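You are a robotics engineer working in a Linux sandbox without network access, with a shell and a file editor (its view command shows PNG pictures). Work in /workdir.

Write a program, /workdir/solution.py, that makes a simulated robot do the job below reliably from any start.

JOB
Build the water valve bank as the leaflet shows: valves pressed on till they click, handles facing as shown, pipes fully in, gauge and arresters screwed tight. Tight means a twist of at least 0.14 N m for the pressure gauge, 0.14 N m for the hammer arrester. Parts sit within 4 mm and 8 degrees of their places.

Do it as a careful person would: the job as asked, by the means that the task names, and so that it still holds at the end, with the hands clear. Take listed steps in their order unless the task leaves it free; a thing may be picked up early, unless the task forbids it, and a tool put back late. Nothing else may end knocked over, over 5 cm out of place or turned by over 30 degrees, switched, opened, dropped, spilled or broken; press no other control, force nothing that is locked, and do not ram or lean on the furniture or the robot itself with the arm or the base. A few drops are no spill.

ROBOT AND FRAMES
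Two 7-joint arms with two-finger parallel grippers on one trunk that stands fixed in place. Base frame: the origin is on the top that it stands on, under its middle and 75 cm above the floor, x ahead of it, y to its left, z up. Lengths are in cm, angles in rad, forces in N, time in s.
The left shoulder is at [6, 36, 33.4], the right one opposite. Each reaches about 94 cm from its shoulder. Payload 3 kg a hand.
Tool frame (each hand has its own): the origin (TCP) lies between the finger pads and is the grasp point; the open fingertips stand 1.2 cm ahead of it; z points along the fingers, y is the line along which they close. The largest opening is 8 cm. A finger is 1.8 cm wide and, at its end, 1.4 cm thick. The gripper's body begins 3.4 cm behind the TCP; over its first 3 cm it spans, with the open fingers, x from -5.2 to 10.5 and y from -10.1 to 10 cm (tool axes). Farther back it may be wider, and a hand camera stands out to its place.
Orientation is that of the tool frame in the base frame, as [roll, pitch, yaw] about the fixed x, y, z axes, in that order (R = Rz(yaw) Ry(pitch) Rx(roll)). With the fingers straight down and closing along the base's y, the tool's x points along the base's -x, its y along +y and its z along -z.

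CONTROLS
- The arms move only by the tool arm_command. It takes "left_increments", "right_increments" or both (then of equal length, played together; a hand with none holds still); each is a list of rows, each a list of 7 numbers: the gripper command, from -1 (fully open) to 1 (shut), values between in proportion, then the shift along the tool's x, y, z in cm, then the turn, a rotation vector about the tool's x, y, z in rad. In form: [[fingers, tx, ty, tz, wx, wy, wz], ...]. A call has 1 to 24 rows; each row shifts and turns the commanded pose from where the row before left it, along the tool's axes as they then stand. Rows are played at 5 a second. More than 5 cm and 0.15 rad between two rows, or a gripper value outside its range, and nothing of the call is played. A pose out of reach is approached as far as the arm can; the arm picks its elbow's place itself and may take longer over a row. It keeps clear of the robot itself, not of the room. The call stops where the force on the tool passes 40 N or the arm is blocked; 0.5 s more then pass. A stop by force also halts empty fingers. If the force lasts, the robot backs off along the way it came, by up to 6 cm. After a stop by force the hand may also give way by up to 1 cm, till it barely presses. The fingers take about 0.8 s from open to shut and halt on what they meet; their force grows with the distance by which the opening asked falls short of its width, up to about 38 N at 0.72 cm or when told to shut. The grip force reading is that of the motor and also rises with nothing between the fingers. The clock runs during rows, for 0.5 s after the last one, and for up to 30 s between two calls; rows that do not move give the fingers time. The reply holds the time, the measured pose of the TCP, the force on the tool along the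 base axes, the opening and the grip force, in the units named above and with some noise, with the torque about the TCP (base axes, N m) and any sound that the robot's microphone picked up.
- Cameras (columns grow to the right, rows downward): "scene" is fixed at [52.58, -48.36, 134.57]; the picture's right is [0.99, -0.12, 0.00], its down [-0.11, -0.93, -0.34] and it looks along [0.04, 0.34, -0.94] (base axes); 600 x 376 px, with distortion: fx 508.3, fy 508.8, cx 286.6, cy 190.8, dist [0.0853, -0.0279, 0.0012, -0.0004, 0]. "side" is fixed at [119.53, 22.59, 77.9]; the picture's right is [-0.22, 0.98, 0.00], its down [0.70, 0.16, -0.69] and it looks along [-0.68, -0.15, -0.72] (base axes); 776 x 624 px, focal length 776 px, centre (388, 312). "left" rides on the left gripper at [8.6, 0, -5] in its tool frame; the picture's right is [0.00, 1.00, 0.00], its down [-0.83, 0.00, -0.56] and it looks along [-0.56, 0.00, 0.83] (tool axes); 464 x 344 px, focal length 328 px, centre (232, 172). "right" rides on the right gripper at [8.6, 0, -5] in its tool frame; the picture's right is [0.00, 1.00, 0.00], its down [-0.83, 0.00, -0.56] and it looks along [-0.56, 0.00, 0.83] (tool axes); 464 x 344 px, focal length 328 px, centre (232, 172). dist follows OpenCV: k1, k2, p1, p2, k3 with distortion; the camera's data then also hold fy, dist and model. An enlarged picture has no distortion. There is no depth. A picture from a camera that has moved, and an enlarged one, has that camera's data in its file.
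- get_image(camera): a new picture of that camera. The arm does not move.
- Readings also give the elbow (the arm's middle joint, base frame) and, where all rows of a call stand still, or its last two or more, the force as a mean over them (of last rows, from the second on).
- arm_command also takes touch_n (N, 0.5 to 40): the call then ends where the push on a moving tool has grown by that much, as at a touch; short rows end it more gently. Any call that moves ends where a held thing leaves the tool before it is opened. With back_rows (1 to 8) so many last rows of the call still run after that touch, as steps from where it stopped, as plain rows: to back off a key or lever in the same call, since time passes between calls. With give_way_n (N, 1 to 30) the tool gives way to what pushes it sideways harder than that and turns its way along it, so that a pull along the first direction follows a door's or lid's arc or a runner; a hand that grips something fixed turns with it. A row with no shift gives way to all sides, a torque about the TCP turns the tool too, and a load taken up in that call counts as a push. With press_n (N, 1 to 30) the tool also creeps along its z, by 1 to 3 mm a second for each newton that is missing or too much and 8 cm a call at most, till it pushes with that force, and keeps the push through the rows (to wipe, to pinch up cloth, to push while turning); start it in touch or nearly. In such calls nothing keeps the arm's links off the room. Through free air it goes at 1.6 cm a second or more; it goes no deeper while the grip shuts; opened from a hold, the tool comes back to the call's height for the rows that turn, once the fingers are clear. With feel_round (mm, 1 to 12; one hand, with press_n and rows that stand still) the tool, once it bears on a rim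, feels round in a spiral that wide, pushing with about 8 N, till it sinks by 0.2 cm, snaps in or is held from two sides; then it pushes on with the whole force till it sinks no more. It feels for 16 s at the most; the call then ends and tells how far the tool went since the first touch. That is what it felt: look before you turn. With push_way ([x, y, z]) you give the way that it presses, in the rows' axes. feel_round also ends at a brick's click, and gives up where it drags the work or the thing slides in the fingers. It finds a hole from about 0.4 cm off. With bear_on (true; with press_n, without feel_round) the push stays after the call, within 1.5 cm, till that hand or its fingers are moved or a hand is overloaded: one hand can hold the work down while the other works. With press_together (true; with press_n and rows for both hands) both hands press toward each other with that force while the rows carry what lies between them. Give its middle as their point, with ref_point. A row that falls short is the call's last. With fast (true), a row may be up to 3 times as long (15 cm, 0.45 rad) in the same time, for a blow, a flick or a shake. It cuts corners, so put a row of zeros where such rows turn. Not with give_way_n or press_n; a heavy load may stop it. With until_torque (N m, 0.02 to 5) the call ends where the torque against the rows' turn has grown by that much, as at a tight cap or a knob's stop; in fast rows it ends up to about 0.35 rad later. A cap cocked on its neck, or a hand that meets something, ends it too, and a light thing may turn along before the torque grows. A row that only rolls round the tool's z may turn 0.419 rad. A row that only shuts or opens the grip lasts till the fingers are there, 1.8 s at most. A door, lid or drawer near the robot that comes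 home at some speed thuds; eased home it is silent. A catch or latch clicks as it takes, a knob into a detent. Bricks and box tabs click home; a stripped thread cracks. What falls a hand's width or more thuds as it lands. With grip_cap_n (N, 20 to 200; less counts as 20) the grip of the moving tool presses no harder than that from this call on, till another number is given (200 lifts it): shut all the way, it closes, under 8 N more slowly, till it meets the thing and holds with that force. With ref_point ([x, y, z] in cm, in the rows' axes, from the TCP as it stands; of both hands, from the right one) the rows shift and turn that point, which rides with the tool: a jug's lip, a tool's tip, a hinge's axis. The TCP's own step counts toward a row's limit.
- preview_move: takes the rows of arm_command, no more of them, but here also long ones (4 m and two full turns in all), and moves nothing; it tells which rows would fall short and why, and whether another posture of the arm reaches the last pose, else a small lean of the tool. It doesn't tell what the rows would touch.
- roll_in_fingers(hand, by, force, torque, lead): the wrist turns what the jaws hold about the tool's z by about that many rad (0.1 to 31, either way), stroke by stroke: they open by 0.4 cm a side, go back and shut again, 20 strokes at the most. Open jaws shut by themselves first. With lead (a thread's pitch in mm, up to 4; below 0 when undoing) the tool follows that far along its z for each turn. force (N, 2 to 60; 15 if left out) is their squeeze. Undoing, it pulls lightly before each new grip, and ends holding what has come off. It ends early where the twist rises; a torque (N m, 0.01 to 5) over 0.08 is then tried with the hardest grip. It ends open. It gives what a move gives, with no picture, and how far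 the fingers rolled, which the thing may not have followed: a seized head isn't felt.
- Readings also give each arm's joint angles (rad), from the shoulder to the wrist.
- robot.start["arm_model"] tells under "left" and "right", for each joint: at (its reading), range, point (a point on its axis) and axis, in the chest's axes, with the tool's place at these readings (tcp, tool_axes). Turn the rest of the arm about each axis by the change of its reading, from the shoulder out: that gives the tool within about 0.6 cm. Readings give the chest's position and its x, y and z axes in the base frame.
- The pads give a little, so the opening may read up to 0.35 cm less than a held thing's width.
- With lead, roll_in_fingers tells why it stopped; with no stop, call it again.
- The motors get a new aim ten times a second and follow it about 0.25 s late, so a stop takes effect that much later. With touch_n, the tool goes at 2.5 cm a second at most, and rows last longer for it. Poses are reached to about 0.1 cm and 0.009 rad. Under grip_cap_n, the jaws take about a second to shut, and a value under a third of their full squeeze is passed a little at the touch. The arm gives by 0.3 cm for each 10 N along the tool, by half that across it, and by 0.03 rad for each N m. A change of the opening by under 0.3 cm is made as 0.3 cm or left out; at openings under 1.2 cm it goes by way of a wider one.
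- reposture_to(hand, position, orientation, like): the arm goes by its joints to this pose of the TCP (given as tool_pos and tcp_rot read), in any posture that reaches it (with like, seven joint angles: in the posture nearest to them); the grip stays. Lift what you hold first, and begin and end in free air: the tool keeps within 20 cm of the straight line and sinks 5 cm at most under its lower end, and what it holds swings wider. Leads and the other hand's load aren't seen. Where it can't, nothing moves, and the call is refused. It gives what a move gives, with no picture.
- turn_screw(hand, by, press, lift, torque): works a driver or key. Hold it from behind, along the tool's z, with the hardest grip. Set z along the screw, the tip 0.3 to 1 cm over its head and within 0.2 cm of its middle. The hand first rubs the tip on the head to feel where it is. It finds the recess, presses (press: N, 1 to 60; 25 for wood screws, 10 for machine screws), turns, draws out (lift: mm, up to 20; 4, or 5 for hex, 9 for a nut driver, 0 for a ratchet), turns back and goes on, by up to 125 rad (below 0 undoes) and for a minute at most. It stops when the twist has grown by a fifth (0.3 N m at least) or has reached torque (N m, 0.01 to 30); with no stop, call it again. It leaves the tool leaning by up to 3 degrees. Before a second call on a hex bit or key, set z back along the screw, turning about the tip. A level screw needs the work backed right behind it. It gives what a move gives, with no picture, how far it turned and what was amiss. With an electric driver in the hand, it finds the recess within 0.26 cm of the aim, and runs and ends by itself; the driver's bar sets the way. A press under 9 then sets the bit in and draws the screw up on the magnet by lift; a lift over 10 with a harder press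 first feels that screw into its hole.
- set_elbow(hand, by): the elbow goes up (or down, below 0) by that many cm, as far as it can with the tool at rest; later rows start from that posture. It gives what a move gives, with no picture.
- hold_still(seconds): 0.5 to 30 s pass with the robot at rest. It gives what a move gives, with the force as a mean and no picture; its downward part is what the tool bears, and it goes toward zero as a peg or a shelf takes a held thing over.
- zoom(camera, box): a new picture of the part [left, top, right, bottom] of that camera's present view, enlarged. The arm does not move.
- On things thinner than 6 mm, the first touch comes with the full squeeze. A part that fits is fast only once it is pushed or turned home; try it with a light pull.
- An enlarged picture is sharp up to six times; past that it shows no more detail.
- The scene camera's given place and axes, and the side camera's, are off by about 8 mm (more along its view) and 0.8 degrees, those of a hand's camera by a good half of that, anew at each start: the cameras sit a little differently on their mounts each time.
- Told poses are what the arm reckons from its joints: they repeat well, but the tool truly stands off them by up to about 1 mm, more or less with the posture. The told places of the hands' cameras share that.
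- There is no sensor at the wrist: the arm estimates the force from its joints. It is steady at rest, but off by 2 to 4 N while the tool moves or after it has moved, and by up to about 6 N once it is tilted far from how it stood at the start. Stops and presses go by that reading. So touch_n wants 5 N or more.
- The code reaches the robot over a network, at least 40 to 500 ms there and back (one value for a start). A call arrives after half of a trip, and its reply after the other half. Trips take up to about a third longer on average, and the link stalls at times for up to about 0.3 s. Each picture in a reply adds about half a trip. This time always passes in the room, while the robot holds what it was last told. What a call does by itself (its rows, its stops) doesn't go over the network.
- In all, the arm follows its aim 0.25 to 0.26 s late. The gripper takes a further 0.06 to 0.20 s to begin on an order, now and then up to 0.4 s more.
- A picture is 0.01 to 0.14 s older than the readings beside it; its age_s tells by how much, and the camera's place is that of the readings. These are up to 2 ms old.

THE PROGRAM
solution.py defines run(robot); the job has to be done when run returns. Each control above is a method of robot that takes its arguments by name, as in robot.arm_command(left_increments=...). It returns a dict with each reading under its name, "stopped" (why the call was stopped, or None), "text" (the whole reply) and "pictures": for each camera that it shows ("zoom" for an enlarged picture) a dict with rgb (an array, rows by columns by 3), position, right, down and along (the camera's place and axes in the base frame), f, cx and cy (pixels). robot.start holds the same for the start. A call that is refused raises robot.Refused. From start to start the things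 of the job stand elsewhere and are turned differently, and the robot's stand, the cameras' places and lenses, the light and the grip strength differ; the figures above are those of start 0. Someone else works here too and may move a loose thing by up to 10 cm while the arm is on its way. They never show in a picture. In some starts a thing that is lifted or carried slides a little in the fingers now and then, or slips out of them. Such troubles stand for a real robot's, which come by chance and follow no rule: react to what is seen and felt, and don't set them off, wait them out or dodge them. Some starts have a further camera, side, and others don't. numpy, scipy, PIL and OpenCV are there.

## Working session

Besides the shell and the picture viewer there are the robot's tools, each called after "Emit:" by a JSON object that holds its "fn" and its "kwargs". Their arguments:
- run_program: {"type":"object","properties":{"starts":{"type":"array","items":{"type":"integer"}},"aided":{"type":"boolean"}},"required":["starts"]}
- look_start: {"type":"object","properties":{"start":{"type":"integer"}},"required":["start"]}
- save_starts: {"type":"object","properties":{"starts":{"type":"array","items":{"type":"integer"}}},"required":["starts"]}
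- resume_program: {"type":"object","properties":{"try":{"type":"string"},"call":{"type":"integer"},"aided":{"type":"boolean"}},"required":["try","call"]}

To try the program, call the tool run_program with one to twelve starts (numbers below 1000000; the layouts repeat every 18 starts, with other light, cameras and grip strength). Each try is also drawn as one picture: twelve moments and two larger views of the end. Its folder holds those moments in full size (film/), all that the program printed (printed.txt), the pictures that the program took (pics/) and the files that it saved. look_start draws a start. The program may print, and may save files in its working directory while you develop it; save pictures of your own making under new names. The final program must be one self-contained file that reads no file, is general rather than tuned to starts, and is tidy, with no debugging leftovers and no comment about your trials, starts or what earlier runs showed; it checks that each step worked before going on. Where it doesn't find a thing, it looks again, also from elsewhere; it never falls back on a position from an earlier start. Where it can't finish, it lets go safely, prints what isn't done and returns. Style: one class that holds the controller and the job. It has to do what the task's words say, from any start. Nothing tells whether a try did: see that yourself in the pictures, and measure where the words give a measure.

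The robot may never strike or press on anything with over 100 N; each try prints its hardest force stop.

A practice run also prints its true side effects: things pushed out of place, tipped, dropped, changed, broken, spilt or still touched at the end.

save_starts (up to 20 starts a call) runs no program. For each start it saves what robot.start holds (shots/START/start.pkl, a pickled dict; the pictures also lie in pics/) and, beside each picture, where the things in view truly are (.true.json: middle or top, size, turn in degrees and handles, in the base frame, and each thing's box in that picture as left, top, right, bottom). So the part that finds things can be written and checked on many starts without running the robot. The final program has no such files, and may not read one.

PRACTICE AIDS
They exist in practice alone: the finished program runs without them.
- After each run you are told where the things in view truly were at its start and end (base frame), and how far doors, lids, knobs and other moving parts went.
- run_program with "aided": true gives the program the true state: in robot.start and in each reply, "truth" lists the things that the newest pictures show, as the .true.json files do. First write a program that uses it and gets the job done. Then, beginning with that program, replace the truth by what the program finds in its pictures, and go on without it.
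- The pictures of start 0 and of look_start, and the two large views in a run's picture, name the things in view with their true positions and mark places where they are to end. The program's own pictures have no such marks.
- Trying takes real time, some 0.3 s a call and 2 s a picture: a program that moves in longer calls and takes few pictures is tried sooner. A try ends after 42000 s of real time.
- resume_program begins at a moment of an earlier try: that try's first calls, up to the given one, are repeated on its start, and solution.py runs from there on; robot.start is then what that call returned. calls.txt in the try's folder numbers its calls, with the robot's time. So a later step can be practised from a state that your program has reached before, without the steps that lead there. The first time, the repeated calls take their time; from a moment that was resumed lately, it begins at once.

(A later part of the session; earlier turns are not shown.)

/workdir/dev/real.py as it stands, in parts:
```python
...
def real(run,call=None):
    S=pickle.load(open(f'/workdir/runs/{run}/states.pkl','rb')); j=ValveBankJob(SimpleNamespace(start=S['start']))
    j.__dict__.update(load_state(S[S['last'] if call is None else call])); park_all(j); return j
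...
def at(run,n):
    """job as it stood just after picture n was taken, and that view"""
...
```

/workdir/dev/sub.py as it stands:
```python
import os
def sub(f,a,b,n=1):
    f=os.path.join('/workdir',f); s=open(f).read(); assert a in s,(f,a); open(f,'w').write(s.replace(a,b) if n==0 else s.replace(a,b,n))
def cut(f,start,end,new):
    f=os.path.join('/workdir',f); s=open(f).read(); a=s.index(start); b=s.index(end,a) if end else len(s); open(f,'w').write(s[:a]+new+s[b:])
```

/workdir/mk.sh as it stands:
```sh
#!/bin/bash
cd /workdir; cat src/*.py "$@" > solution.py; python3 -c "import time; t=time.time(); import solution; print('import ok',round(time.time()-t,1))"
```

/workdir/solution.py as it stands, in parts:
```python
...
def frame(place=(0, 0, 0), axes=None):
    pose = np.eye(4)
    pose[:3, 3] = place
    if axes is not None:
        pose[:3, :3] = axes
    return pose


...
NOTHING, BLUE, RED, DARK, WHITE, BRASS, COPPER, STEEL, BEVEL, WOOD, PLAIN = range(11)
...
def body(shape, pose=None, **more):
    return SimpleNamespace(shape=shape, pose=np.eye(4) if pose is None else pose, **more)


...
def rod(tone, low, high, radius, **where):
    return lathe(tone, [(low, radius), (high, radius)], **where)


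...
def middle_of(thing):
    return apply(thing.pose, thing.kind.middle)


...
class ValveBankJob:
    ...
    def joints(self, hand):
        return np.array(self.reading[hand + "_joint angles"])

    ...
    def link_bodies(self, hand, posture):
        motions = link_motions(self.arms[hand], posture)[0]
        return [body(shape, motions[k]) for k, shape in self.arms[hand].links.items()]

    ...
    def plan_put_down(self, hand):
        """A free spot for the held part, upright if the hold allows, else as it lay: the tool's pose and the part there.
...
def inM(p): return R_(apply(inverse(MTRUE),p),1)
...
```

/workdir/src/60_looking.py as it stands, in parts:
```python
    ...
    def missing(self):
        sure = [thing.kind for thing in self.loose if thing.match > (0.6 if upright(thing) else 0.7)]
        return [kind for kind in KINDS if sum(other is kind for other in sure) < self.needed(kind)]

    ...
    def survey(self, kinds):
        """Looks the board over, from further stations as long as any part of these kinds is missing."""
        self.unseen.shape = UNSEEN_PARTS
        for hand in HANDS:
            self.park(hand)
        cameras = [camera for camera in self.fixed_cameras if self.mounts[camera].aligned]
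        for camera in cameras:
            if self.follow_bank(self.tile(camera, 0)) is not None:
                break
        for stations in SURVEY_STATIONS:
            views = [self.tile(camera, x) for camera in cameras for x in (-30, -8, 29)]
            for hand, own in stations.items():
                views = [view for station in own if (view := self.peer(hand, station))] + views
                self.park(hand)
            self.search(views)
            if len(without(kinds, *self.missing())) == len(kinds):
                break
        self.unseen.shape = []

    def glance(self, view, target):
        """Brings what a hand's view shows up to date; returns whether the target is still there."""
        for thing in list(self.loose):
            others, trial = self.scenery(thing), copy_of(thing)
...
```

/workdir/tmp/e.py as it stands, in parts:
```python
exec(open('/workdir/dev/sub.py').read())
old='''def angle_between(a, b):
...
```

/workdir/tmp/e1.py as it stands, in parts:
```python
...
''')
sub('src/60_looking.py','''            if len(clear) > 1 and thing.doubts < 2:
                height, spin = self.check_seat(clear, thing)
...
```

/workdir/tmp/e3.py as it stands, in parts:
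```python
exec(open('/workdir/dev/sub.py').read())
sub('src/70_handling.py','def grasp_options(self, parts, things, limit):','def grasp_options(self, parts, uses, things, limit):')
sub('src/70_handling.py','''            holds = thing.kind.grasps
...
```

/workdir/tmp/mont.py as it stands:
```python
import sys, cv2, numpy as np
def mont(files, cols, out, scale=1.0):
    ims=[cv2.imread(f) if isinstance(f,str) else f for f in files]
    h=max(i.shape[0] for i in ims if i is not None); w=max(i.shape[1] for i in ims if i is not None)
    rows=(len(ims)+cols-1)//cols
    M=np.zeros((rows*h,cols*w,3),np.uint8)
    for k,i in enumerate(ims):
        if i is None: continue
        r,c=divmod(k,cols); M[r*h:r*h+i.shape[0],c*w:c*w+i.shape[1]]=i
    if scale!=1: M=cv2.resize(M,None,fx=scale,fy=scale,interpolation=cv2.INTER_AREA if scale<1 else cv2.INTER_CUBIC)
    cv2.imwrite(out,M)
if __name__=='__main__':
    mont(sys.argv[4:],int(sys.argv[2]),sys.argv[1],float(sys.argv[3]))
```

View /workdir/runs/039_start288/film.png

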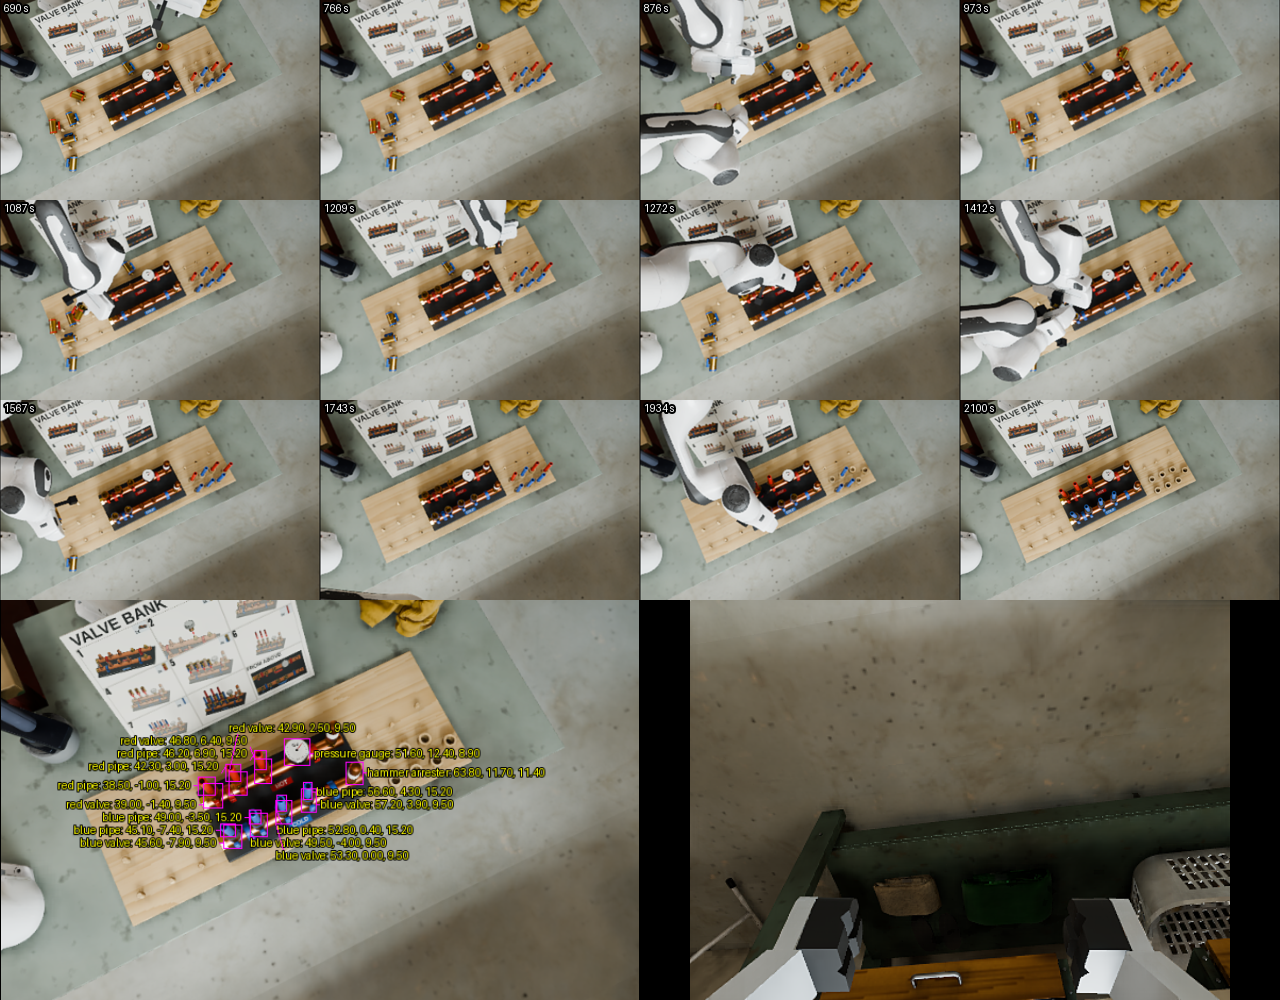

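```bash
cd /workdir && python3 - <<'E'
exec(open('/workdir/dev/real.py').read())
j,v=at('039_start288',166)
j.parked['left']=j.link_bodies('left',j.joints('left'))
for i in range(5):
    t=time.time(); tool,thing=j.plan_put_down('right'); print(i,inM(middle_of(thing)),round(time.time()-t,1),'s')
    j.blocked.append(body([rod(PLAIN, -3, 6, 4.0)], frame(middle_of(thing))))
E
./mk.sh && cp solution.py tmp/solution_clean_040.py && diff tmp/solution_clean_036.py solution.py | wc -l; grep -c "^class " solution.py; grep -n "open(\|pickle\|truth\|/workdir" solution.py; python3 -m pyflakes solution.py 2>&1 | head; sed -n '/def put_down/,/def withdraw/p;/def retire/,/def undone/p' solution.py
```

```text
0 [-22.3, 12.1, 2.3] 10.8 s
1 [11.7, 14.9, 2.3] 5.9 s
import ok 1.1
35
1
python3.13: No module named pyflakes
    def put_down(self, hand):
        tool, thing = self.plan_put_down(hand)
        self.travel(hand, raised(tool, 13), tool)
        self.blocked.append(body([rod(PLAIN, -3, 6, 4.0)], frame(middle_of(thing))))
        self.move(hand, raised(tool, 2), touch_n=10)
        self.blocked.pop()
        self.slide(hand, raised(tool, -1.0), 0.2, touch_n=6)
        self.let_go(hand)
        self.loose.append(thing)
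        self.withdraw(hand)

    def withdraw(self, hand):
    def retire(self):
        """Leaves the hands empty and clear, whatever has gone wrong before."""
        for last_resort in (False, False, False, True):
            try:
                for hand in list(self.held) if last_resort else []:
                    self.slide(hand, raised(self.tool(hand), -30), 0.5, touch_n=6)
                    self.let_go(hand)
                return self.recover()
            except RuntimeError as trouble:
                print(f"Clearing the hands: {trouble}")

    def undone(self):Traceback (most recent call last):
  File "<stdin>", line 5, in <module>
  File "<string>", line 1632, in plan_put_down
RuntimeError: there is no free spot for the red valve
```

```bash
cd /workdir && python3 - <<'E'
exec(open('/workdir/dev/sub.py').read())
sub('src/70_handling.py','rod(PLAIN, -3, 6, 4.0)','rod(PLAIN, -3, 6, 2.5)')
sub('src/60_looking.py','''                break
        self.unseen.shape = []
''','''                break
        self.unseen.shape = []
        if not self.missing():
            self.blocked = []
''')
E
python3 - <<'E'
exec(open('/workdir/dev/real.py').read())
j,v=at('039_start288',166)
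j.parked['left']=j.link_bodies('left',j.joints('left'))
for i in range(4):
    t=time.time()
    try: tool,thing=j.plan_put_down('right')
    except RuntimeError as e: print(i,e); break
    print(i,inM(middle_of(thing)),round(time.time()-t,1),'s')
    j.blocked.append(body([rod(PLAIN, -3, 6, 2.5)], frame(middle_of(thing))))
E
./mk.sh && cp solution.py tmp/solution_clean_040.py && diff tmp/solution_clean_036.py solution.py
```

```text
0 [-22.3, 12.1, 2.3] 11.7 s
1 [-25.6, -2.6, 2.3] 6.9 s
2 [11.7, 14.9, 2.3] 5.9 s
3 there is no free spot for the red valve
import ok 1.0
342,343c342,345
< VALVES = {tone: part(f"{colour} valve", valve_shape(tone), [((), 18, [0, 2], True), ([QUARTER * X, 0.3 * Y], 24, [0, 1], True)],
<                      valve_grasps(), 2.18, handle=True) for tone, colour in COLOUR_NAMES.items()}
---
> # A valve stands, lies, or leans on its handle.
> VALVE_RESTS = [((), 18, [0, 2], True), ([QUARTER * X, 0.3 * Y], 24, [0, 1], True), ([0.71 * Y], 24, [0, 2])]
> VALVES = {tone: part(f"{colour} valve", valve_shape(tone), VALVE_RESTS, valve_grasps(), 2.18, handle=True)
>           for tone, colour in COLOUR_NAMES.items()}
770c772
<         return fit(thing, views, others, [free], spans) * (abs(thing.pose[2, 2]) < 0.75)
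---
>         return fit(thing, views, others, [free], spans) * (abs(thing.pose[2, 2]) < (0.85 if thing.kind.handle else 0.75))
1110a1113
>         self.blocked = []  # spots where something unseen kept a part from being put down
1418a1422,1423
>         if not self.missing():
>             self.blocked = []
1611c1616
<         kind, above_board = hold.part.kind, without(things, self.table, self.board)
---
>         kind, above_board = hold.part.kind, without(things, self.table, self.board) + self.blocked
1741a1747
>         self.blocked.append(body([rod(PLAIN, -3, 6, 2.5)], frame(middle_of(thing))))
1742a1749
>         self.blocked.pop()
1954c1961
<         for _ in range(3):
---
>         for last_resort in (False, False, False, True):
1955a1963,1965
>                 for hand in list(self.held) if last_resort else []:
>                     self.slide(hand, raised(self.tool(hand), -30), 0.5, touch_n=6)
>                     self.let_go(hand)
1959,1962d1968
<         for hand in list(self.held):
<             self.slide(hand, raised(self.tool(hand), -30), 0.5, touch_n=6)
<             self.let_go(hand)
<             self.withdraw(hand)
```

Emit:
{"fn": "run_program", "kwargs": {"starts": [299,300,301,302,303,304,305,306,307,308,309,310]}}

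```text
start 299: the program ran to its end; ended at 1699 s after 829 calls; force stops 2, the hardest at 40 N; side effects: none; picture: runs/040_start299/film.png
truly, at the start (base frame, cm): blue pipe middle [73.0, 15.4, 5.9], turned 45.0 degrees; blue pipe middle [80.0, 22.5, 5.9], turned 45.0 degrees; blue pipe middle [72.7, 22.8, 5.9], turned 45.0 degrees; blue pipe middle [76.5, 19.0, 5.9], turned 45.0 degrees; red pipe middle [69.1, 19.3, 5.9], turned 45.0 degrees; red pipe middle [76.2, 26.3, 5.9], turned 45.0 degrees; red pipe middle [81.4, 27.8, 5.9], turned 45.0 degrees; blue valve middle [26.4, -16.6, 2.0], turned -106.0 degrees; blue valve middle [30.8, -4.9, 2.0], turned 121.0 degrees; blue valve middle [22.3, -7.5, 2.0], turned -10.0 degrees; blue valve middle [38.0, -22.0, 2.0], turned 133.0 degrees; red valve middle [17.7, -16.5, 2.0], turned -2.0 degrees; red valve middle [42.2, -18.0, 2.0], turned 159.0 degrees; red valve middle [24.9, -1.8, 2.0], turned -129.0 degrees; pressure gauge middle [73.7, 36.6, 3.3], turned -140.0 degrees; hammer arrester middle [64.5, 23.5, 5.8], turned 45.0 degrees
truly, at the end (base frame, cm): blue pipe middle [56.8, 4.2, 15.2], turned -67.0 degrees; blue pipe middle [52.8, 0.3, 15.2], turned -28.0 degrees; blue pipe middle [45.1, -7.5, 15.2], turned 30.0 degrees; blue pipe middle [49.0, -3.5, 15.2], turned -7.0 degrees; red pipe middle [46.4, 6.9, 15.2], turned -82.0 degrees; red pipe middle [42.5, 2.9, 15.2], turned 1.0 degrees; red pipe middle [38.6, -1.0, 15.2], turned 0.0 degrees; blue valve middle [53.4, -0.2, 9.5], turned 45.0 degrees; blue valve middle [45.6, -8.0, 9.5], turned 43.0 degrees; blue valve middle [57.3, 3.7, 9.5], turned 45.0 degrees; blue valve middle [49.5, -4.1, 9.5], turned 45.0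 degrees; red valve middle [46.8, 6.3, 9.5], turned 44.0 degrees; red valve middle [39.1, -1.5, 9.5], turned 43.0 degrees; red valve middle [43.0, 2.4, 9.5], turned 46.0 degrees; pressure gauge middle [51.8, 12.3, 8.9], turned -126.0 degrees; hammer arrester middle [63.9, 11.5, 11.4], turned 90.0 degrees
The valve bank is built.

start 300: the program ran to its end; ended at 1825 s after 908 calls; force stops 0; side effects: none; picture: runs/040_start300/film.png
truly, at the start (base frame, cm): blue pipe middle [73.0, 15.4, 5.9], turned 45.0 degrees; blue pipe middle [80.0, 22.5, 5.9], turned 45.0 degrees; blue pipe middle [72.7, 22.8, 5.9], turned 45.0 degrees; blue pipe middle [76.5, 19.0, 5.9], turned 45.0 degrees; red pipe middle [69.1, 19.3, 5.9], turned 45.0 degrees; red pipe middle [76.2, 26.3, 5.9], turned 45.0 degrees; red pipe middle [81.4, 27.8, 5.9], turned 45.0 degrees; blue valve middle [26.7, -15.2, 2.2], turned 39.0 degrees; blue valve middle [32.7, 5.9, 2.0], turned -78.0 degrees; blue valve middle [17.4, -8.1, 2.0], turned -25.0 degrees; blue valve middle [34.7, -25.1, 2.0], turned -75.0 degrees; red valve middle [21.3, -20.5, 2.0], turned -75.0 degrees; red valve middle [42.3, -18.2, 2.0], turned -83.0 degrees; red valve middle [19.0, 1.0, 1.9], turned 130.0 degrees; pressure gauge middle [79.4, 37.0, 2.4], turned 73.0 degrees; hammer arrester middle [64.5, 23.5, 5.8], turned 45.0 degrees
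truly, at the end (base frame, cm): blue pipe middle [48.9, -3.4, 15.2], turned -52.0 degrees; blue pipe middle [52.8, 0.5, 15.2], turned -31.0 degrees; blue pipe middle [45.1, -7.3, 15.2], turned 59.0 degrees; blue pipe middle [56.8, 4.5, 15.2], turned 0.0 degrees; red pipe middle [46.4, 7.1, 15.2], turned -80.0 degrees; red pipe middle [42.4, 3.1, 15.2], turned -2.0 degrees; red pipe middle [38.5, -0.8, 15.2], turned 90.0 degrees; blue valve middle [45.6, -7.8, 9.5], turned 46.0 degrees; blue valve middle [53.3, 0.0, 9.5], turned 45.0 degrees; blue valve middle [57.2, 3.9, 9.5], turned 45.0 degrees; blue valve middle [49.5, -3.9, 9.5], turned 46.0 degrees; red valve middle [42.9, 2.6, 9.5], turned 45.0 degrees; red valve middle [39.1, -1.3, 9.5], turned 45.0 degrees; red valve middle [46.8, 6.5, 9.5], turned 42.0 degrees; pressure gauge middle [51.7, 12.5, 8.9], turned 148.0 degrees; hammer arrester middle [63.9, 11.7, 11.4], turned 89.0 degrees
red valve at port 3: the right hand did not arrive (stopped in row 6 (right hand): the force on the tool changed by as much as was asked; the commanded pose now lies on the row's line, as far along as the tool got)
The valve bank is built.

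start 301: the program ran to its end; ended at 1804 s after 786 calls; force stops 0; side effects: none; picture: runs/040_start301/film.png
truly, at the start (base frame, cm): blue pipe middle [73.0, 15.4, 5.9], turned 45.0 degrees; blue pipe middle [80.0, 22.5, 5.9], turned 45.0 degrees; blue pipe middle [72.7, 22.8, 5.9], turned 45.0 degrees; blue pipe middle [76.5, 19.0, 5.9], turned 45.0 degrees; red pipe middle [69.1, 19.3, 5.9], turned 45.0 degrees; red pipe middle [76.2, 26.3, 5.9], turned 45.0 degrees; red pipe middle [81.4, 27.8, 5.9], turned 45.0 degrees; blue valve middle [32.8, -28.4, 2.0], turned -179.0 degrees; blue valve middle [31.7, 8.0, 2.0], turned -161.0 degrees; blue valve middle [39.8, -18.6, 2.0], turned -75.0 degrees; blue valve middle [23.9, -11.9, 2.0], turned -20.0 degrees; red valve middle [20.0, -19.1, 2.0], turned 157.0 degrees; red valve middle [29.5, -3.2, 2.0], turned -83.0 degrees; red valve middle [26.8, -7.1, 3.9], turned 39.0 degrees; pressure gauge middle [70.1, 40.8, 3.3], turned 159.0 degrees; hammer arrester middle [64.5, 23.5, 5.8], turned 45.0 degrees
truly, at the end (base frame, cm): blue pipe middle [49.1, -3.6, 15.2], turned -52.0 degrees; blue pipe middle [53.0, 0.4, 15.2], turned -32.0 degrees; blue pipe middle [45.2, -7.4, 15.2], turned 60.0 degrees; blue pipe middle [57.0, 4.4, 15.2], turned -1.0 degrees; red pipe middle [38.6, -1.0, 15.2], turned 89.0 degrees; red pipe middle [46.4, 6.9, 15.2], turned 0.0 degrees; red pipe middle [42.5, 3.0, 15.2], turned 29.0 degrees; blue valve middle [49.6, -4.0, 9.5], turned 45.0 degrees; blue valve middle [53.5, -0.1, 9.5], turned 46.0 degrees; blue valve middle [57.4, 3.7, 9.5], turned 44.0 degrees; blue valve middle [45.7, -7.9, 9.5], turned 45.0 degrees; red valve middle [43.1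, 2.5, 9.5], turned 45.0 degrees; red valve middle [46.9, 6.3, 9.5], turned 44.0 degrees; red valve middle [39.2, -1.4, 9.5], turned 44.0 degrees; pressure gauge middle [51.9, 12.3, 8.9], turned -126.0 degrees; hammer arrester middle [64.0, 11.5, 11.4], turned 90.0 degrees
The valve bank is built.

start 302: the program ran to its end; ended at 1885 s after 890 calls; force stops 1, the hardest at 40 N; side effects: none; picture: runs/040_start302/film.png
truly, at the start (base frame, cm): blue pipe middle [73.0, 15.4, 5.9], turned 45.0 degrees; blue pipe middle [80.0, 22.5, 5.9], turned 45.0 degrees; blue pipe middle [72.7, 22.8, 5.9], turned 45.0 degrees; blue pipe middle [76.5, 19.0, 5.9], turned 45.0 degrees; red pipe middle [69.1, 19.3, 5.9], turned 45.0 degrees; red pipe middle [76.2, 26.3, 5.9], turned 45.0 degrees; red pipe middle [81.4, 27.8, 5.9], turned 45.0 degrees; blue valve middle [25.4, -9.2, 2.1], turned 60.0 degrees; blue valve middle [36.3, 7.3, 2.0], turned 25.0 degrees; blue valve middle [35.3, -12.2, 2.2], turned 125.0 degrees; blue valve middle [17.2, -18.5, 1.4], turned -128.0 degrees; red valve middle [31.8, -23.6, 3.9], turned -128.0 degrees; red valve middle [46.4, -17.9, 1.4], turned -33.0 degrees; red valve middle [22.9, -3.3, 2.0], turned -74.0 degrees; pressure gauge middle [66.9, 37.0, 3.3], turned 154.0 degrees; hammer arrester middle [64.5, 23.5, 5.8], turned 45.0 degrees
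truly, at the end (base frame, cm): blue pipe middle [49.0, -3.5, 15.2], turned 92.0 degrees; blue pipe middle [45.1, -7.5, 15.2], turned 30.0 degrees; blue pipe middle [56.9, 4.3, 15.2], turned 0.0 degrees; blue pipe middle [52.9, 0.3, 15.2], turned 26.0 degrees; red pipe middle [42.4, 2.9, 15.2], turned -116.0 degrees; red pipe middle [46.3, 6.9, 15.2], turned 1.0 degrees; red pipe middle [38.6, -1.0, 15.2], turned 1.0 degrees; blue valve middle [53.4, -0.1, 9.5], turned 45.0 degrees; blue valve middle [45.7, -7.9, 9.5], turned 45.0 degrees; blue valve middle [49.5, -4.0, 9.5], turned 46.0 degrees; blue valve middle [57.2, 3.8, 9.5], turned 45.0 degrees; red valve middle [39.1, -1.5, 9.5], turned 46.0 degrees; red valve middle [42.9, 2.4, 9.5], turned 41.0 degrees; red valve middle [46.8, 6.4, 9.5], turned 47.0 degrees; pressure gauge middle [51.7, 12.4, 8.9], turned 140.0 degrees; hammer arrester middle [57.3, 18.1, 11.4], turned 91.0 degrees
The valve bank is built.

start 303: the program ran to its end; ended at 1621 s after 792 calls; force stops 1, the hardest at 40 N; side effects: none; picture: runs/040_start303/film.png
truly, at the start (base frame, cm): blue pipe middle [73.0, 15.4, 5.9], turned 45.0 degrees; blue pipe middle [80.0, 22.5, 5.9], turned 45.0 degrees; blue pipe middle [72.7, 22.8, 5.9], turned 45.0 degrees; blue pipe middle [76.5, 19.0, 5.9], turned 45.0 degrees; red pipe middle [69.2, 19.2, 5.9], turned 45.0 degrees; red pipe middle [76.2, 26.3, 5.9], turned 45.0 degrees; red pipe middle [81.5, 27.7, 5.9], turned 45.0 degrees; blue valve middle [31.6, -16.3, 2.0], turned -163.0 degrees; blue valve middle [34.7, -10.2, 3.9], turned 30.0 degrees; blue valve middle [16.8, -12.9, 2.0], turned 170.0 degrees; blue valve middle [32.3, -29.0, 2.0],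 turned -24.0 degrees; red valve middle [23.5, -7.0, 2.0], turned -54.0 degrees; red valve middle [27.9, 4.3, 2.0], turned 132.0 degrees; red valve middle [20.4, 0.3, 1.8], turned 71.0 degrees; pressure gauge middle [67.2, 39.6, 3.3], turned -131.0 degrees; hammer arrester middle [64.5, 23.5, 5.8], turned 45.0 degrees
truly, at the end (base frame, cm): blue pipe middle [45.1, -7.5, 15.2], turned 36.0 degrees; blue pipe middle [56.8, 4.3, 15.2], turned 1.0 degrees; blue pipe middle [49.0, -3.5, 15.2], turned 28.0 degrees; blue pipe middle [52.8, 0.3, 15.2], turned -29.0 degrees; red pipe middle [46.2, 6.8, 15.2], turned -111.0 degrees; red pipe middle [42.4, 2.9, 15.2], turned -1.0 degrees; red pipe middle [38.6, -1.0, 15.2], turned 3.0 degrees; blue valve middle [53.3, -0.2, 9.5], turned 45.0 degrees; blue valve middle [45.6, -8.0, 9.5], turned 45.0 degrees; blue valve middle [57.2, 3.7, 9.5], turned 41.0 degrees; blue valve middle [49.5, -4.1, 9.5], turned 44.0 degrees; red valve middle [39.0, -1.5, 9.5], turned 44.0 degrees; red valve middle [42.9, 2.4, 9.5], turned 41.0 degrees; red valve middle [46.8, 6.3, 9.5], turned 43.0 degrees; pressure gauge middle [51.7, 12.3, 8.9], turned -174.0 degrees; hammer arrester middle [63.8, 11.5, 11.4], turned 90.0 degrees
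The valve bank is built.

start 304: the program ran to its end; ended at 2240 s after 954 calls; force stops 0; side effects: none; picture: runs/040_start304/film.png
truly, at the start (base frame, cm): blue pipe middle [73.0, 15.4, 5.9], turned 45.0 degrees; blue pipe middle [80.0, 22.5, 5.9], turned 45.0 degrees; blue pipe middle [72.7, 22.8, 5.9], turned 45.0 degrees; blue pipe middle [76.5, 19.0, 5.9], turned 45.0 degrees; red pipe middle [69.1, 19.3, 5.9], turned 45.0 degrees; red pipe middle [76.2, 26.3, 5.9], turned 45.0 degrees; red pipe middle [81.4, 27.8, 5.9], turned 45.0 degrees; blue valve middle [32.1, -28.3, 2.0], turned -77.0 degrees; blue valve middle [34.7, -10.2, 3.9], turned 30.0 degrees; blue valve middle [19.6, -14.2, 2.0], turned -168.0 degrees; blue valve middle [30.3, -18.6, 2.0], turned -171.0 degrees; red valve middle [18.7, -5.2, 2.0], turned -51.0 degrees; red valve middle [36.5, 9.5, 2.0], turned -66.0 degrees; red valve middle [26.6, -2.1, 2.0], turned 97.0 degrees; pressure gauge middle [73.7, 42.1, 2.4], turned -97.0 degrees; hammer arrester middle [64.5, 23.5, 5.8], turned 45.0 degrees
truly, at the end (base frame, cm): blue pipe middle [52.8, 0.4, 15.2], turned 52.0 degrees; blue pipe middle [56.7, 4.2, 15.2], turned -25.0 degrees; blue pipe middle [49.0, -3.5, 15.2], turned 31.0 degrees; blue pipe middle [45.1, -7.4, 15.2], turned 30.0 degrees; red pipe middle [46.3, 6.9, 15.2], turned -116.0 degrees; red pipe middle [38.6, -1.0, 15.2], turned 0.0 degrees; red pipe middle [42.4, 3.0, 15.2], turned 0.0 degrees; blue valve middle [49.5, -4.0, 9.5], turned 45.0 degrees; blue valve middle [45.7, -7.9, 9.5], turned 46.0 degrees; blue valve middle [57.3, 3.8, 9.5], turned 44.0 degrees; blue valve middle [53.4, -0.1, 9.5], turned 45.0 degrees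; red valve middle [43.0, 2.5, 9.5], turned 44.0 degrees; red valve middle [39.1, -1.4, 9.5], turned 45.0 degrees; red valve middle [46.9, 6.4, 9.5], turned 45.0 degrees; pressure gauge middle [51.8, 12.4, 8.9], turned -113.0 degrees; hammer arrester middle [57.4, 18.1, 11.4], turned 91.0 degrees
red valve at port 3: the left hand did not arrive (stopped in row 5 (left hand): the force on the tool changed by as much as was asked; the commanded pose now lies on the row's line, as far along as the tool got)
red valve at port 3: the right hand did not arrive (stopped in row 5 (right hand): the force on the tool changed by as much as was asked; the commanded pose now lies on the row's line, as far along as the tool got)
The valve bank is built.

start 305: the program ran to its end; ended at 2485 s after 1043 calls; force stops 0; side effects: none; picture: runs/040_start305/film.png
truly, at the start (base frame, cm): blue pipe middle [73.0, 15.4, 5.9], turned 45.0 degrees; blue pipe middle [80.0, 22.5, 5.9], turned 45.0 degrees; blue pipe middle [72.7, 22.8, 5.9], turned 45.0 degrees; blue pipe middle [76.5, 19.0, 5.9], turned 45.0 degrees; red pipe middle [69.2, 19.2, 5.9], turned 45.0 degrees; red pipe middle [76.2, 26.3, 5.9], turned 45.0 degrees; red pipe middle [81.5, 27.7, 5.9], turned 45.0 degrees; blue valve middle [38.7, -25.1, 1.7], turned 3.0 degrees; blue valve middle [29.3, 0.2, 2.0], turned 45.0 degrees; blue valve middle [18.4, -5.1, 2.0], turned 31.0 degrees; blue valve middle [30.0, -8.1, 2.0], turned -125.0 degrees; red valve middle [23.0, -16.7, 2.2], turned -76.0 degrees; red valve middle [40.0, 15.0, 2.0], turned -60.0 degrees; red valve middle [29.6, 10.7, 1.6], turned 95.0 degrees; pressure gauge middle [87.6, 29.8, 2.4], turned -41.0 degrees; hammer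 arrester middle [64.5, 23.5, 5.8], turned 45.0 degrees
truly, at the end (base frame, cm): blue pipe middle [45.0, -7.4, 15.2], turned -27.0 degrees; blue pipe middle [56.8, 4.2, 15.2], turned 1.0 degrees; blue pipe middle [49.0, -3.5, 15.2], turned 52.0 degrees; blue pipe middle [52.9, 0.3, 15.2], turned -30.0 degrees; red pipe middle [42.4, 3.0, 15.2], turned -116.0 degrees; red pipe middle [38.6, -0.9, 15.2], turned 90.0 degrees; red pipe middle [46.3, 6.8, 15.2], turned 0.0 degrees; blue valve middle [49.5, -4.0, 9.5], turned 44.0 degrees; blue valve middle [45.6, -7.9, 9.5], turned 44.0 degrees; blue valve middle [53.4, -0.2, 9.5], turned 43.0 degrees; blue valve middle [57.3, 3.8, 9.5], turned 45.0 degrees; red valve middle [46.8, 6.3, 9.5], turned 44.0 degrees; red valve middle [39.1, -1.4, 9.5], turned 47.0 degrees; red valve middle [43.0, 2.5, 9.5], turned 46.0 degrees; pressure gauge middle [51.8, 12.3, 8.9], turned -33.0 degrees; hammer arrester middle [63.9, 11.5, 11.4], turned 90.0 degrees
red valve at port 2: the red valve is not in the left hand as it should be
blue valve at port 4: the blue valve is not in the left hand as it should be
The valve bank is built.

start 306: the program ran to its end; ended at 1858 s after 883 calls; force stops 0; side effects: none; picture: runs/040_start306/film.png
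truly, at the start (base frame, cm): blue pipe middle [73.0, 15.4, 5.9], turned 45.0 degrees; blue pipe middle [80.0, 22.5, 5.9], turned 45.0 degrees; blue pipe middle [72.7, 22.8, 5.9], turned 45.0 degrees; blue pipe middle [76.5, 19.0, 5.9], turned 45.0 degrees; red pipe middle [69.2, 19.2, 5.9], turned 45.0 degrees; red pipe middle [76.2, 26.3, 5.9], turned 45.0 degrees; red pipe middle [81.5, 27.7, 5.9], turned 45.0 degrees; blue valve middle [33.3, -30.2, 1.8], turned -113.0 degrees; blue valve middle [41.6, 15.5, 2.0], turned 54.0 degrees; blue valve middle [26.9, -13.3, 2.0], turned 42.0 degrees; blue valve middle [28.6, -21.4, 2.0], turned 125.0 degrees; red valve middle [21.1, -18.7, 2.0], turned 29.0 degrees; red valve middle [32.1, 4.3, 2.0], turned 132.0 degrees; red valve middle [25.3, -3.1, 2.0], turned 88.0 degrees; pressure gauge middle [71.3, 37.4, 3.3], turned -130.0 degrees; hammer arrester middle [64.5, 23.5, 5.8], turned 45.0 degrees
truly, at the end (base frame, cm): blue pipe middle [56.8, 4.2, 15.2], turned -64.0 degrees; blue pipe middle [52.9, 0.4, 15.2], turned -30.0 degrees; blue pipe middle [45.1, -7.5, 15.2], turned 30.0 degrees; blue pipe middle [49.1, -3.6, 15.2], turned 27.0 degrees; red pipe middle [46.3, 6.8, 15.2], turned -112.0 degrees; red pipe middle [42.4, 2.9, 15.2], turned 0.0 degrees; red pipe middle [38.5, -1.0, 15.2], turned -1.0 degrees; blue valve middle [53.4, -0.1, 9.5], turned 45.0 degrees; blue valve middle [57.2, 3.8, 9.5], turned 42.0 degrees; blue valve middle [45.6, -7.9, 9.5], turned 45.0 degrees; blue valve middle [49.5, -4.0, 9.5], turned 45.0 degrees; red valve middle [46.8, 6.4, 9.5], turned 46.0 degrees; red valve middle [39.1, -1.5, 9.5], turned 44.0 degrees; red valve middle [42.9, 2.4, 9.5], turned 42.0 degrees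; pressure gauge middle [51.7, 12.3, 8.9], turned -174.0 degrees; hammer arrester middle [63.9, 11.5, 11.4], turned 60.0 degrees
red valve at port 2: the red valve is not in the left hand as it should be
The valve bank is built.

start 307: the program ran to its end; ended at 1979 s after 867 calls; force stops 0; side effects: none; picture: runs/040_start307/film.png
truly, at the start (base frame, cm): blue pipe middle [73.0, 15.4, 5.9], turned 45.0 degrees; blue pipe middle [80.0, 22.5, 5.9], turned 45.0 degrees; blue pipe middle [72.7, 22.8, 5.9], turned 45.0 degrees; blue pipe middle [76.5, 19.0, 5.9], turned 45.0 degrees; red pipe middle [69.1, 19.3, 5.9], turned 45.0 degrees; red pipe middle [76.2, 26.3, 5.9], turned 45.0 degrees; red pipe middle [81.4, 27.8, 5.9], turned 45.0 degrees; blue valve middle [28.0, -26.1, 2.1], turned 33.0 degrees; blue valve middle [32.6, -6.0, 2.0], turned -39.0 degrees; blue valve middle [16.9, -3.1, 1.8], turned 101.0 degrees; blue valve middle [18.9, -17.2, 2.0], turned 2.0 degrees; red valve middle [23.4, -12.5, 2.0], turned -38.0 degrees; red valve middle [47.2, -16.4, 1.4], turned -40.0 degrees; red valve middle [24.9, -2.8, 2.0], turned -63.0 degrees; pressure gauge middle [78.3, 33.5, 3.3], turned -165.0 degrees; hammer arrester middle [64.5, 23.5, 5.8], turned 45.0 degrees
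truly, at the end (base frame, cm): blue pipe middle [56.9, 4.3, 15.2], turned -64.0 degrees; blue pipe middle [45.2, -7.4, 15.2], turned 29.0 degrees; blue pipe middle [49.0, -3.5, 15.2], turned 23.0 degrees; blue pipe middle [52.9, 0.4, 15.2], turned -29.0 degrees; red pipe middle [38.6, -1.0, 15.2], turned -115.0 degrees; red pipe middle [42.6, 3.0, 15.2], turned 0.0 degrees; red pipe middle [46.4, 6.9, 15.2], turned 0.0 degrees; blue valve middle [49.5, -4.0, 9.5], turned 44.0 degrees; blue valve middle [57.3, 3.8, 9.5], turned 42.0 degrees; blue valve middle [53.4, -0.1, 9.5], turned 46.0 degrees; blue valve middle [45.7, -7.9, 9.5], turned 46.0 degrees; red valve middle [46.9, 6.4, 9.5], turned 46.0 degrees; red valve middle [39.1, -1.5, 9.5], turned 44.0 degrees; red valve middle [43.0, 2.4, 9.5], turned 43.0 degrees; pressure gauge middle [51.8, 12.3, 8.9], turned -92.0 degrees; hammer arrester middle [63.9, 11.5, 11.4], turned 90.0 degrees
The valve bank is built.

start 308: the program ran to its end; ended at 2178 s after 908 calls; force stops 0; side effects: none; picture: runs/040_start308/film.png
truly, at the start (base frame, cm): blue pipe middle [73.0, 15.4, 5.9], turned 45.0 degrees; blue pipe middle [80.0, 22.5, 5.9], turned 45.0 degrees; blue pipe middle [72.7, 22.8, 5.9], turned 45.0 degrees; blue pipe middle [76.5, 19.0, 5.9], turned 45.0 degrees; red pipe middle [69.2, 19.2, 5.9], turned 45.0 degrees; red pipe middle [76.2, 26.3, 5.9], turned 45.0 degrees; red pipe middle [81.5, 27.7, 5.9], turned 45.0 degrees; blue valve middle [17.0, -10.3, 2.0], turned 59.0 degrees; blue valve middle [60.6, -3.4, 1.7], turned 1.0 degrees; blue valve middle [29.6, -21.5, 2.0], turned -143.0 degrees; blue valve middle [23.5, -25.6, 1.7], turned -118.0 degrees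; red valve middle [20.4, -19.3, 2.0], turned 94.0 degrees; red valve middle [45.5, -18.6, 1.4], turned -39.0 degrees; red valve middle [23.5, -1.2, 2.0], turned -50.0 degrees; pressure gauge middle [75.2, 33.7, 3.3], turned -164.0 degrees; hammer arrester middle [64.5, 23.5, 5.8], turned 45.0 degrees
truly, at the end (base frame, cm): blue pipe middle [49.0, -3.6, 15.2], turned 98.0 degrees; blue pipe middle [56.8, 4.2, 15.2], turned 0.0 degrees; blue pipe middle [45.1, -7.6, 15.2], turned 31.0 degrees; blue pipe middle [52.9, 0.3, 15.2], turned -29.0 degrees; red pipe middle [46.3, 6.8, 15.2], turned -112.0 degrees; red pipe middle [38.5, -1.1, 15.2], turned 1.0 degrees; red pipe middle [42.4, 2.8, 15.2], turned 0.0 degrees; blue valve middle [57.2, 3.7, 9.5], turned 44.0 degrees; blue valve middle [53.3, -0.2, 9.5], turned 44.0 degrees; blue valve middle [45.6, -8.0, 9.5], turned 43.0 degrees; blue valve middle [49.5, -4.1, 9.5], turned 46.0 degrees; red valve middle [46.8, 6.3, 9.5], turned 45.0 degrees; red valve middle [39.0, -1.6, 9.5], turned 43.0 degrees; red valve middle [42.9, 2.3, 9.5], turned 45.0 degrees; pressure gauge middle [51.6, 12.3, 8.9], turned -30.0 degrees; hammer arrester middle [63.8, 11.5, 11.4], turned 90.0 degrees
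gauge on the HOT bar: the left hand missed the gauge
red valve at port 2: the right arm did not get through (stopped (right hand): the held thing left the tool; the commanded pose is now the measured one)
blue valve at port 1: the blue valve is not in the left hand as it should be
The valve bank is built.

start 309: the program ran to its end; ended at 2579 s after 1215 calls; force stops 0; side effects: none; picture: runs/040_start309/film.png
truly, at the start (base frame, cm): blue pipe middle [73.0, 15.4, 5.9], turned 45.0 degrees; blue pipe middle [80.0, 22.5, 5.9], turned 45.0 degrees; blue pipe middle [72.7, 22.8, 5.9], turned 45.0 degrees; blue pipe middle [76.5, 19.0, 5.9], turned 45.0 degrees; red pipe middle [69.1, 19.3, 5.9], turned 45.0 degrees; red pipe middle [76.2, 26.3, 5.9], turned 45.0 degrees; red pipe middle [81.4, 27.8, 5.9], turned 45.0 degrees; blue valve middle [38.6, -22.2, 2.0], turned 169.0 degrees; blue valve middle [36.4, 11.8, 2.0], turned 63.0 degrees; blue valve middle [28.3, -21.9, 2.0], turned 105.0 degrees; blue valve middle [18.1, -15.4, 2.0], turned 97.0 degrees; red valve middle [32.7, -11.9, 2.1], turned 44.0 degrees; red valve middle [50.2, -14.0, 1.7], turned -96.0 degrees; red valve middle [23.9, -0.9, 2.0], turned 64.0 degrees; pressure gauge middle [72.0, 39.0, 3.3], turned -143.0 degrees; hammer arrester middle [64.5, 23.5, 5.8], turned 45.0 degrees
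truly, at the end (base frame, cm): blue pipe middle [56.8, 4.3, 15.2], turned 32.0 degrees; blue pipe middle [45.3, -7.4, 15.2], turned 53.0 degrees; blue pipe middle [49.1, -3.5, 15.2], turned 118.0 degrees; blue pipe middle [52.9, 0.4, 15.2], turned 128.0 degrees; red pipe middle [46.4, 6.9, 15.2], turned -116.0 degrees; red pipe middle [38.6, -0.9, 15.2], turned 86.0 degrees; red pipe middle [42.5, 2.9, 15.2], turned 30.0 degrees; blue valve middle [49.6, -4.0, 9.5], turned 44.0 degrees; blue valve middle [45.7, -7.9, 9.5], turned 45.0 degrees; blue valve middle [53.4, -0.1, 9.5], turned 45.0 degrees; blue valve middle [57.3, 3.8, 9.5], turned 45.0 degrees; red valve middle [46.9, 6.4, 9.5], turned 44.0 degrees; red valve middle [43.0, 2.4, 9.5], turned 45.0 degrees; red valve middle [39.2, -1.5, 9.5], turned 46.0 degrees; pressure gauge middle [51.8, 12.4, 8.9], turned -69.0 degrees; hammer arrester middle [57.4, 18.1, 11.4], turned 120.0 degrees
arrester on the COLD bar: the arrester is not in the left hand as it should be
arrester on the COLD bar: the arrester is not in the left hand as it should be
red valve at port 3: the right hand did not arrive (stopped in row 3 (right hand): the held thing left the tool; the commanded pose is now the measured one)
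blue valve at port 4: the blue valve is not in the left hand as it should be
The valve bank is built.

start 310: the program ran to its end; ended at 2075 s after 857 calls; force stops 1, the hardest at 40 N; side effects: none; picture: runs/040_start310/film.png
truly, at the start (base frame, cm): blue pipe middle [73.0, 15.4, 5.9], turned 45.0 degrees; blue pipe middle [80.0, 22.5, 5.9], turned 45.0 degrees; blue pipe middle [72.7, 22.8, 5.9], turned 45.0 degrees; blue pipe middle [76.5, 19.0, 5.9], turned 45.0 degrees; red pipe middle [69.2, 19.2, 5.9], turned 45.0 degrees; red pipe middle [76.2, 26.3, 5.9], turned 45.0 degrees; red pipe middle [81.5, 27.7, 5.9], turned 45.0 degrees; blue valve middle [30.1, -28.1, 2.2], turned 48.0 degrees; blue valve middle [34.0, 10.2, 2.0], turned -174.0 degrees; blue valve middle [13.5, -15.4, 1.7], turned -173.0 degrees; blue valve middle [20.9, -10.9, 2.0], turned 16.0 degrees; red valve middle [28.6, -17.5, 2.0], turned -106.0 degrees; red valve middle [27.1, 4.8, 2.0], turned -90.0 degrees; red valve middle [26.8, -7.1, 3.9], turned 39.0 degrees; pressure gauge middle [72.3, 37.5, 3.3], turned -56.0 degrees; hammer arrester middle [64.5, 23.5, 5.8], turned 45.0 degrees
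truly, at the end (base frame, cm): blue pipe middle [56.8, 4.1, 15.2], turned -67.0 degrees; blue pipe middle [45.2, -7.6, 15.2], turned 29.0 degrees; blue pipe middle [49.0, -3.6, 15.2], turned 60.0 degrees; blue pipe middle [53.0, 0.2, 15.2], turned -30.0 degrees; red pipe middle [46.3, 6.7, 15.2], turned -84.0 degrees; red pipe middle [42.4, 2.8, 15.2], turned 0.0 degrees; red pipe middle [38.6, -1.1, 15.2], turned 1.0 degrees; blue valve middle [53.4, -0.2, 9.5], turned 46.0 degrees; blue valve middle [45.6, -8.1, 9.5], turned 42.0 degrees; blue valve middle [57.3, 3.7, 9.5], turned 46.0 degrees; blue valve middle [49.5, -4.2, 9.5], turned 44.0 degrees; red valve middle [46.8, 6.2, 9.5], turned 44.0 degrees; red valve middle [43.0, 2.3, 9.5], turned 42.0 degrees; red valve middle [39.1, -1.6, 9.5], turned 45.0 degrees; pressure gauge middle [51.8, 12.2, 8.9], turned -41.0 degrees; hammer arrester middle [63.9, 11.4, 11.4], turned 60.0 degrees
The valve bank is built.
```

```bash
cd /workdir && cmp solution.py runs/040_start310/solution.py && cmp solution.py tmp/solution_clean_040.py && echo "solution.py = the file that ran"; grep -c "^class " solution.py; grep -n "open(\|pickle\|truth\|/workdir\|dev only" solution.py; ls runs/040_start299/film; python3 - <<'E'
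import glob,cv2,numpy as np
out=[]
for n in range(299,311):
    f=cv2.imread(f'runs/040_start{n}/film.png')
    last=sorted(glob.glob(f'runs/040_start{n}/film/*.*g'))
    im=cv2.imread(last[11]); print(n,last[11].split('/')[-1],im.shape)
    hsv=cv2.cvtColor(im,cv2.COLOR_BGR2HSV)
    m=((hsv[...,0]>100)&(hsv[...,0]<120)&(hsv[...,1]>150)&(hsv[...,2]>70))
    ys,xs=np.nonzero(m); cx,cy=np.median(xs),np.median(ys)
    w=int(im.shape[1]*.36); h=int(w*.75)
    c=cv2.resize(cv2.getRectSubPix(im,(w,h),(float(cx+w*.08),float(cy-h*.17))),(460,345),interpolation=cv2.INTER_CUBIC)
    cv2.putText(c,str(n),(5,22),0,.8,(0,255,0),2); out.append(c)
cv2.imwrite('tmp/ends040.png',np.vstack([np.hstack(out[i:i+4]) for i in range(0,12,4)]))
E
```

```text
solution.py = the file that ran
1
00_0s.png
01_36s.png
02_66s.png
03_140s.png
04_268s.png
05_382s.png
06_579s.png
07_725s.png
08_1003s.png
09_1369s.png
10_1519s.png
11_1699s.png
299 11_1699s.png (400, 640, 3)
300 11_1825s.png (400, 640, 3)
301 11_1804s.png (400, 640, 3)
302 11_1885s.png (400, 640, 3)
303 11_1621s.png (400, 640, 3)
304 11_2240s.png (400, 640, 3)
305 11_2485s.png (400, 640, 3)
306 11_1858s.png (400, 640, 3)
307 11_1979s.png (400, 640, 3)
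308 11_2178s.png (400, 640, 3)
309 11_2579s.png (400, 640, 3)
310 11_2075s.png (400, 640, 3)
```

View /workdir/tmp/ends040.png

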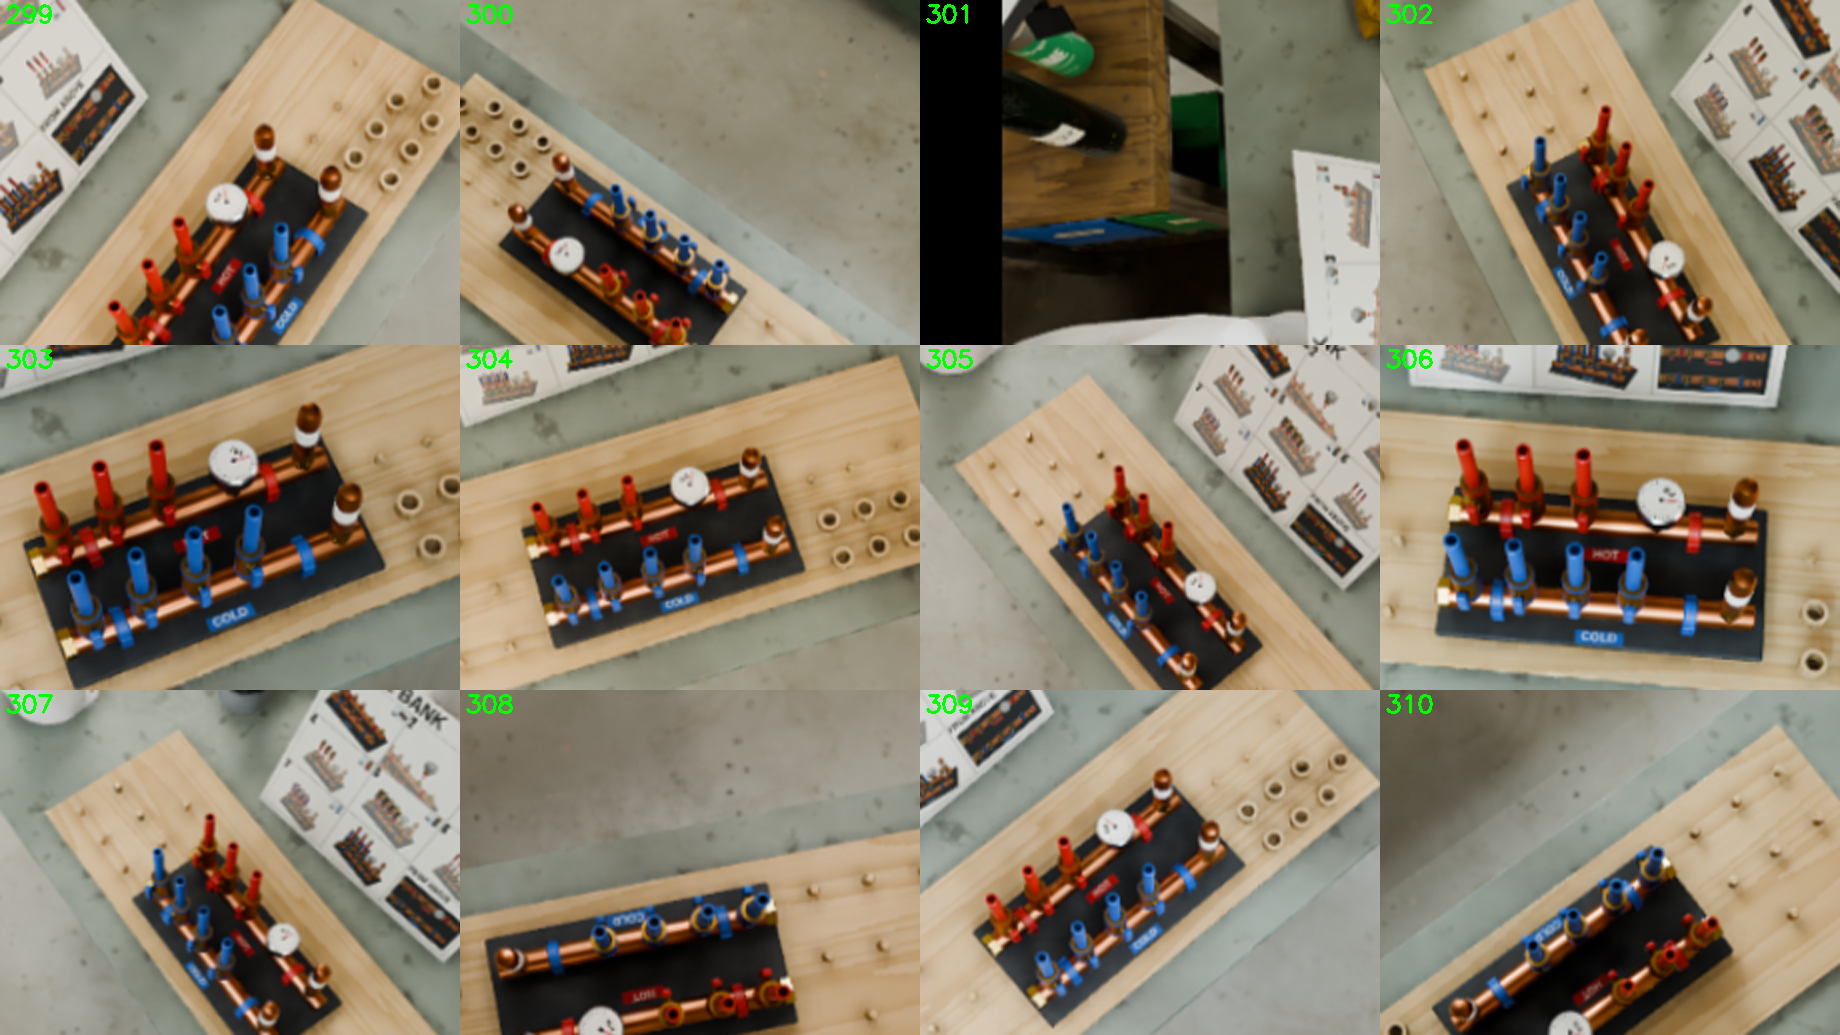

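```bash
cd /workdir && python3 tmp/mont.py tmp/ends040b.png 3 1.0 runs/040_start301/film/11_*.png runs/040_start308/film/11_*.png runs/040_start310/film/11_*.png
```

```text
(no output)
```

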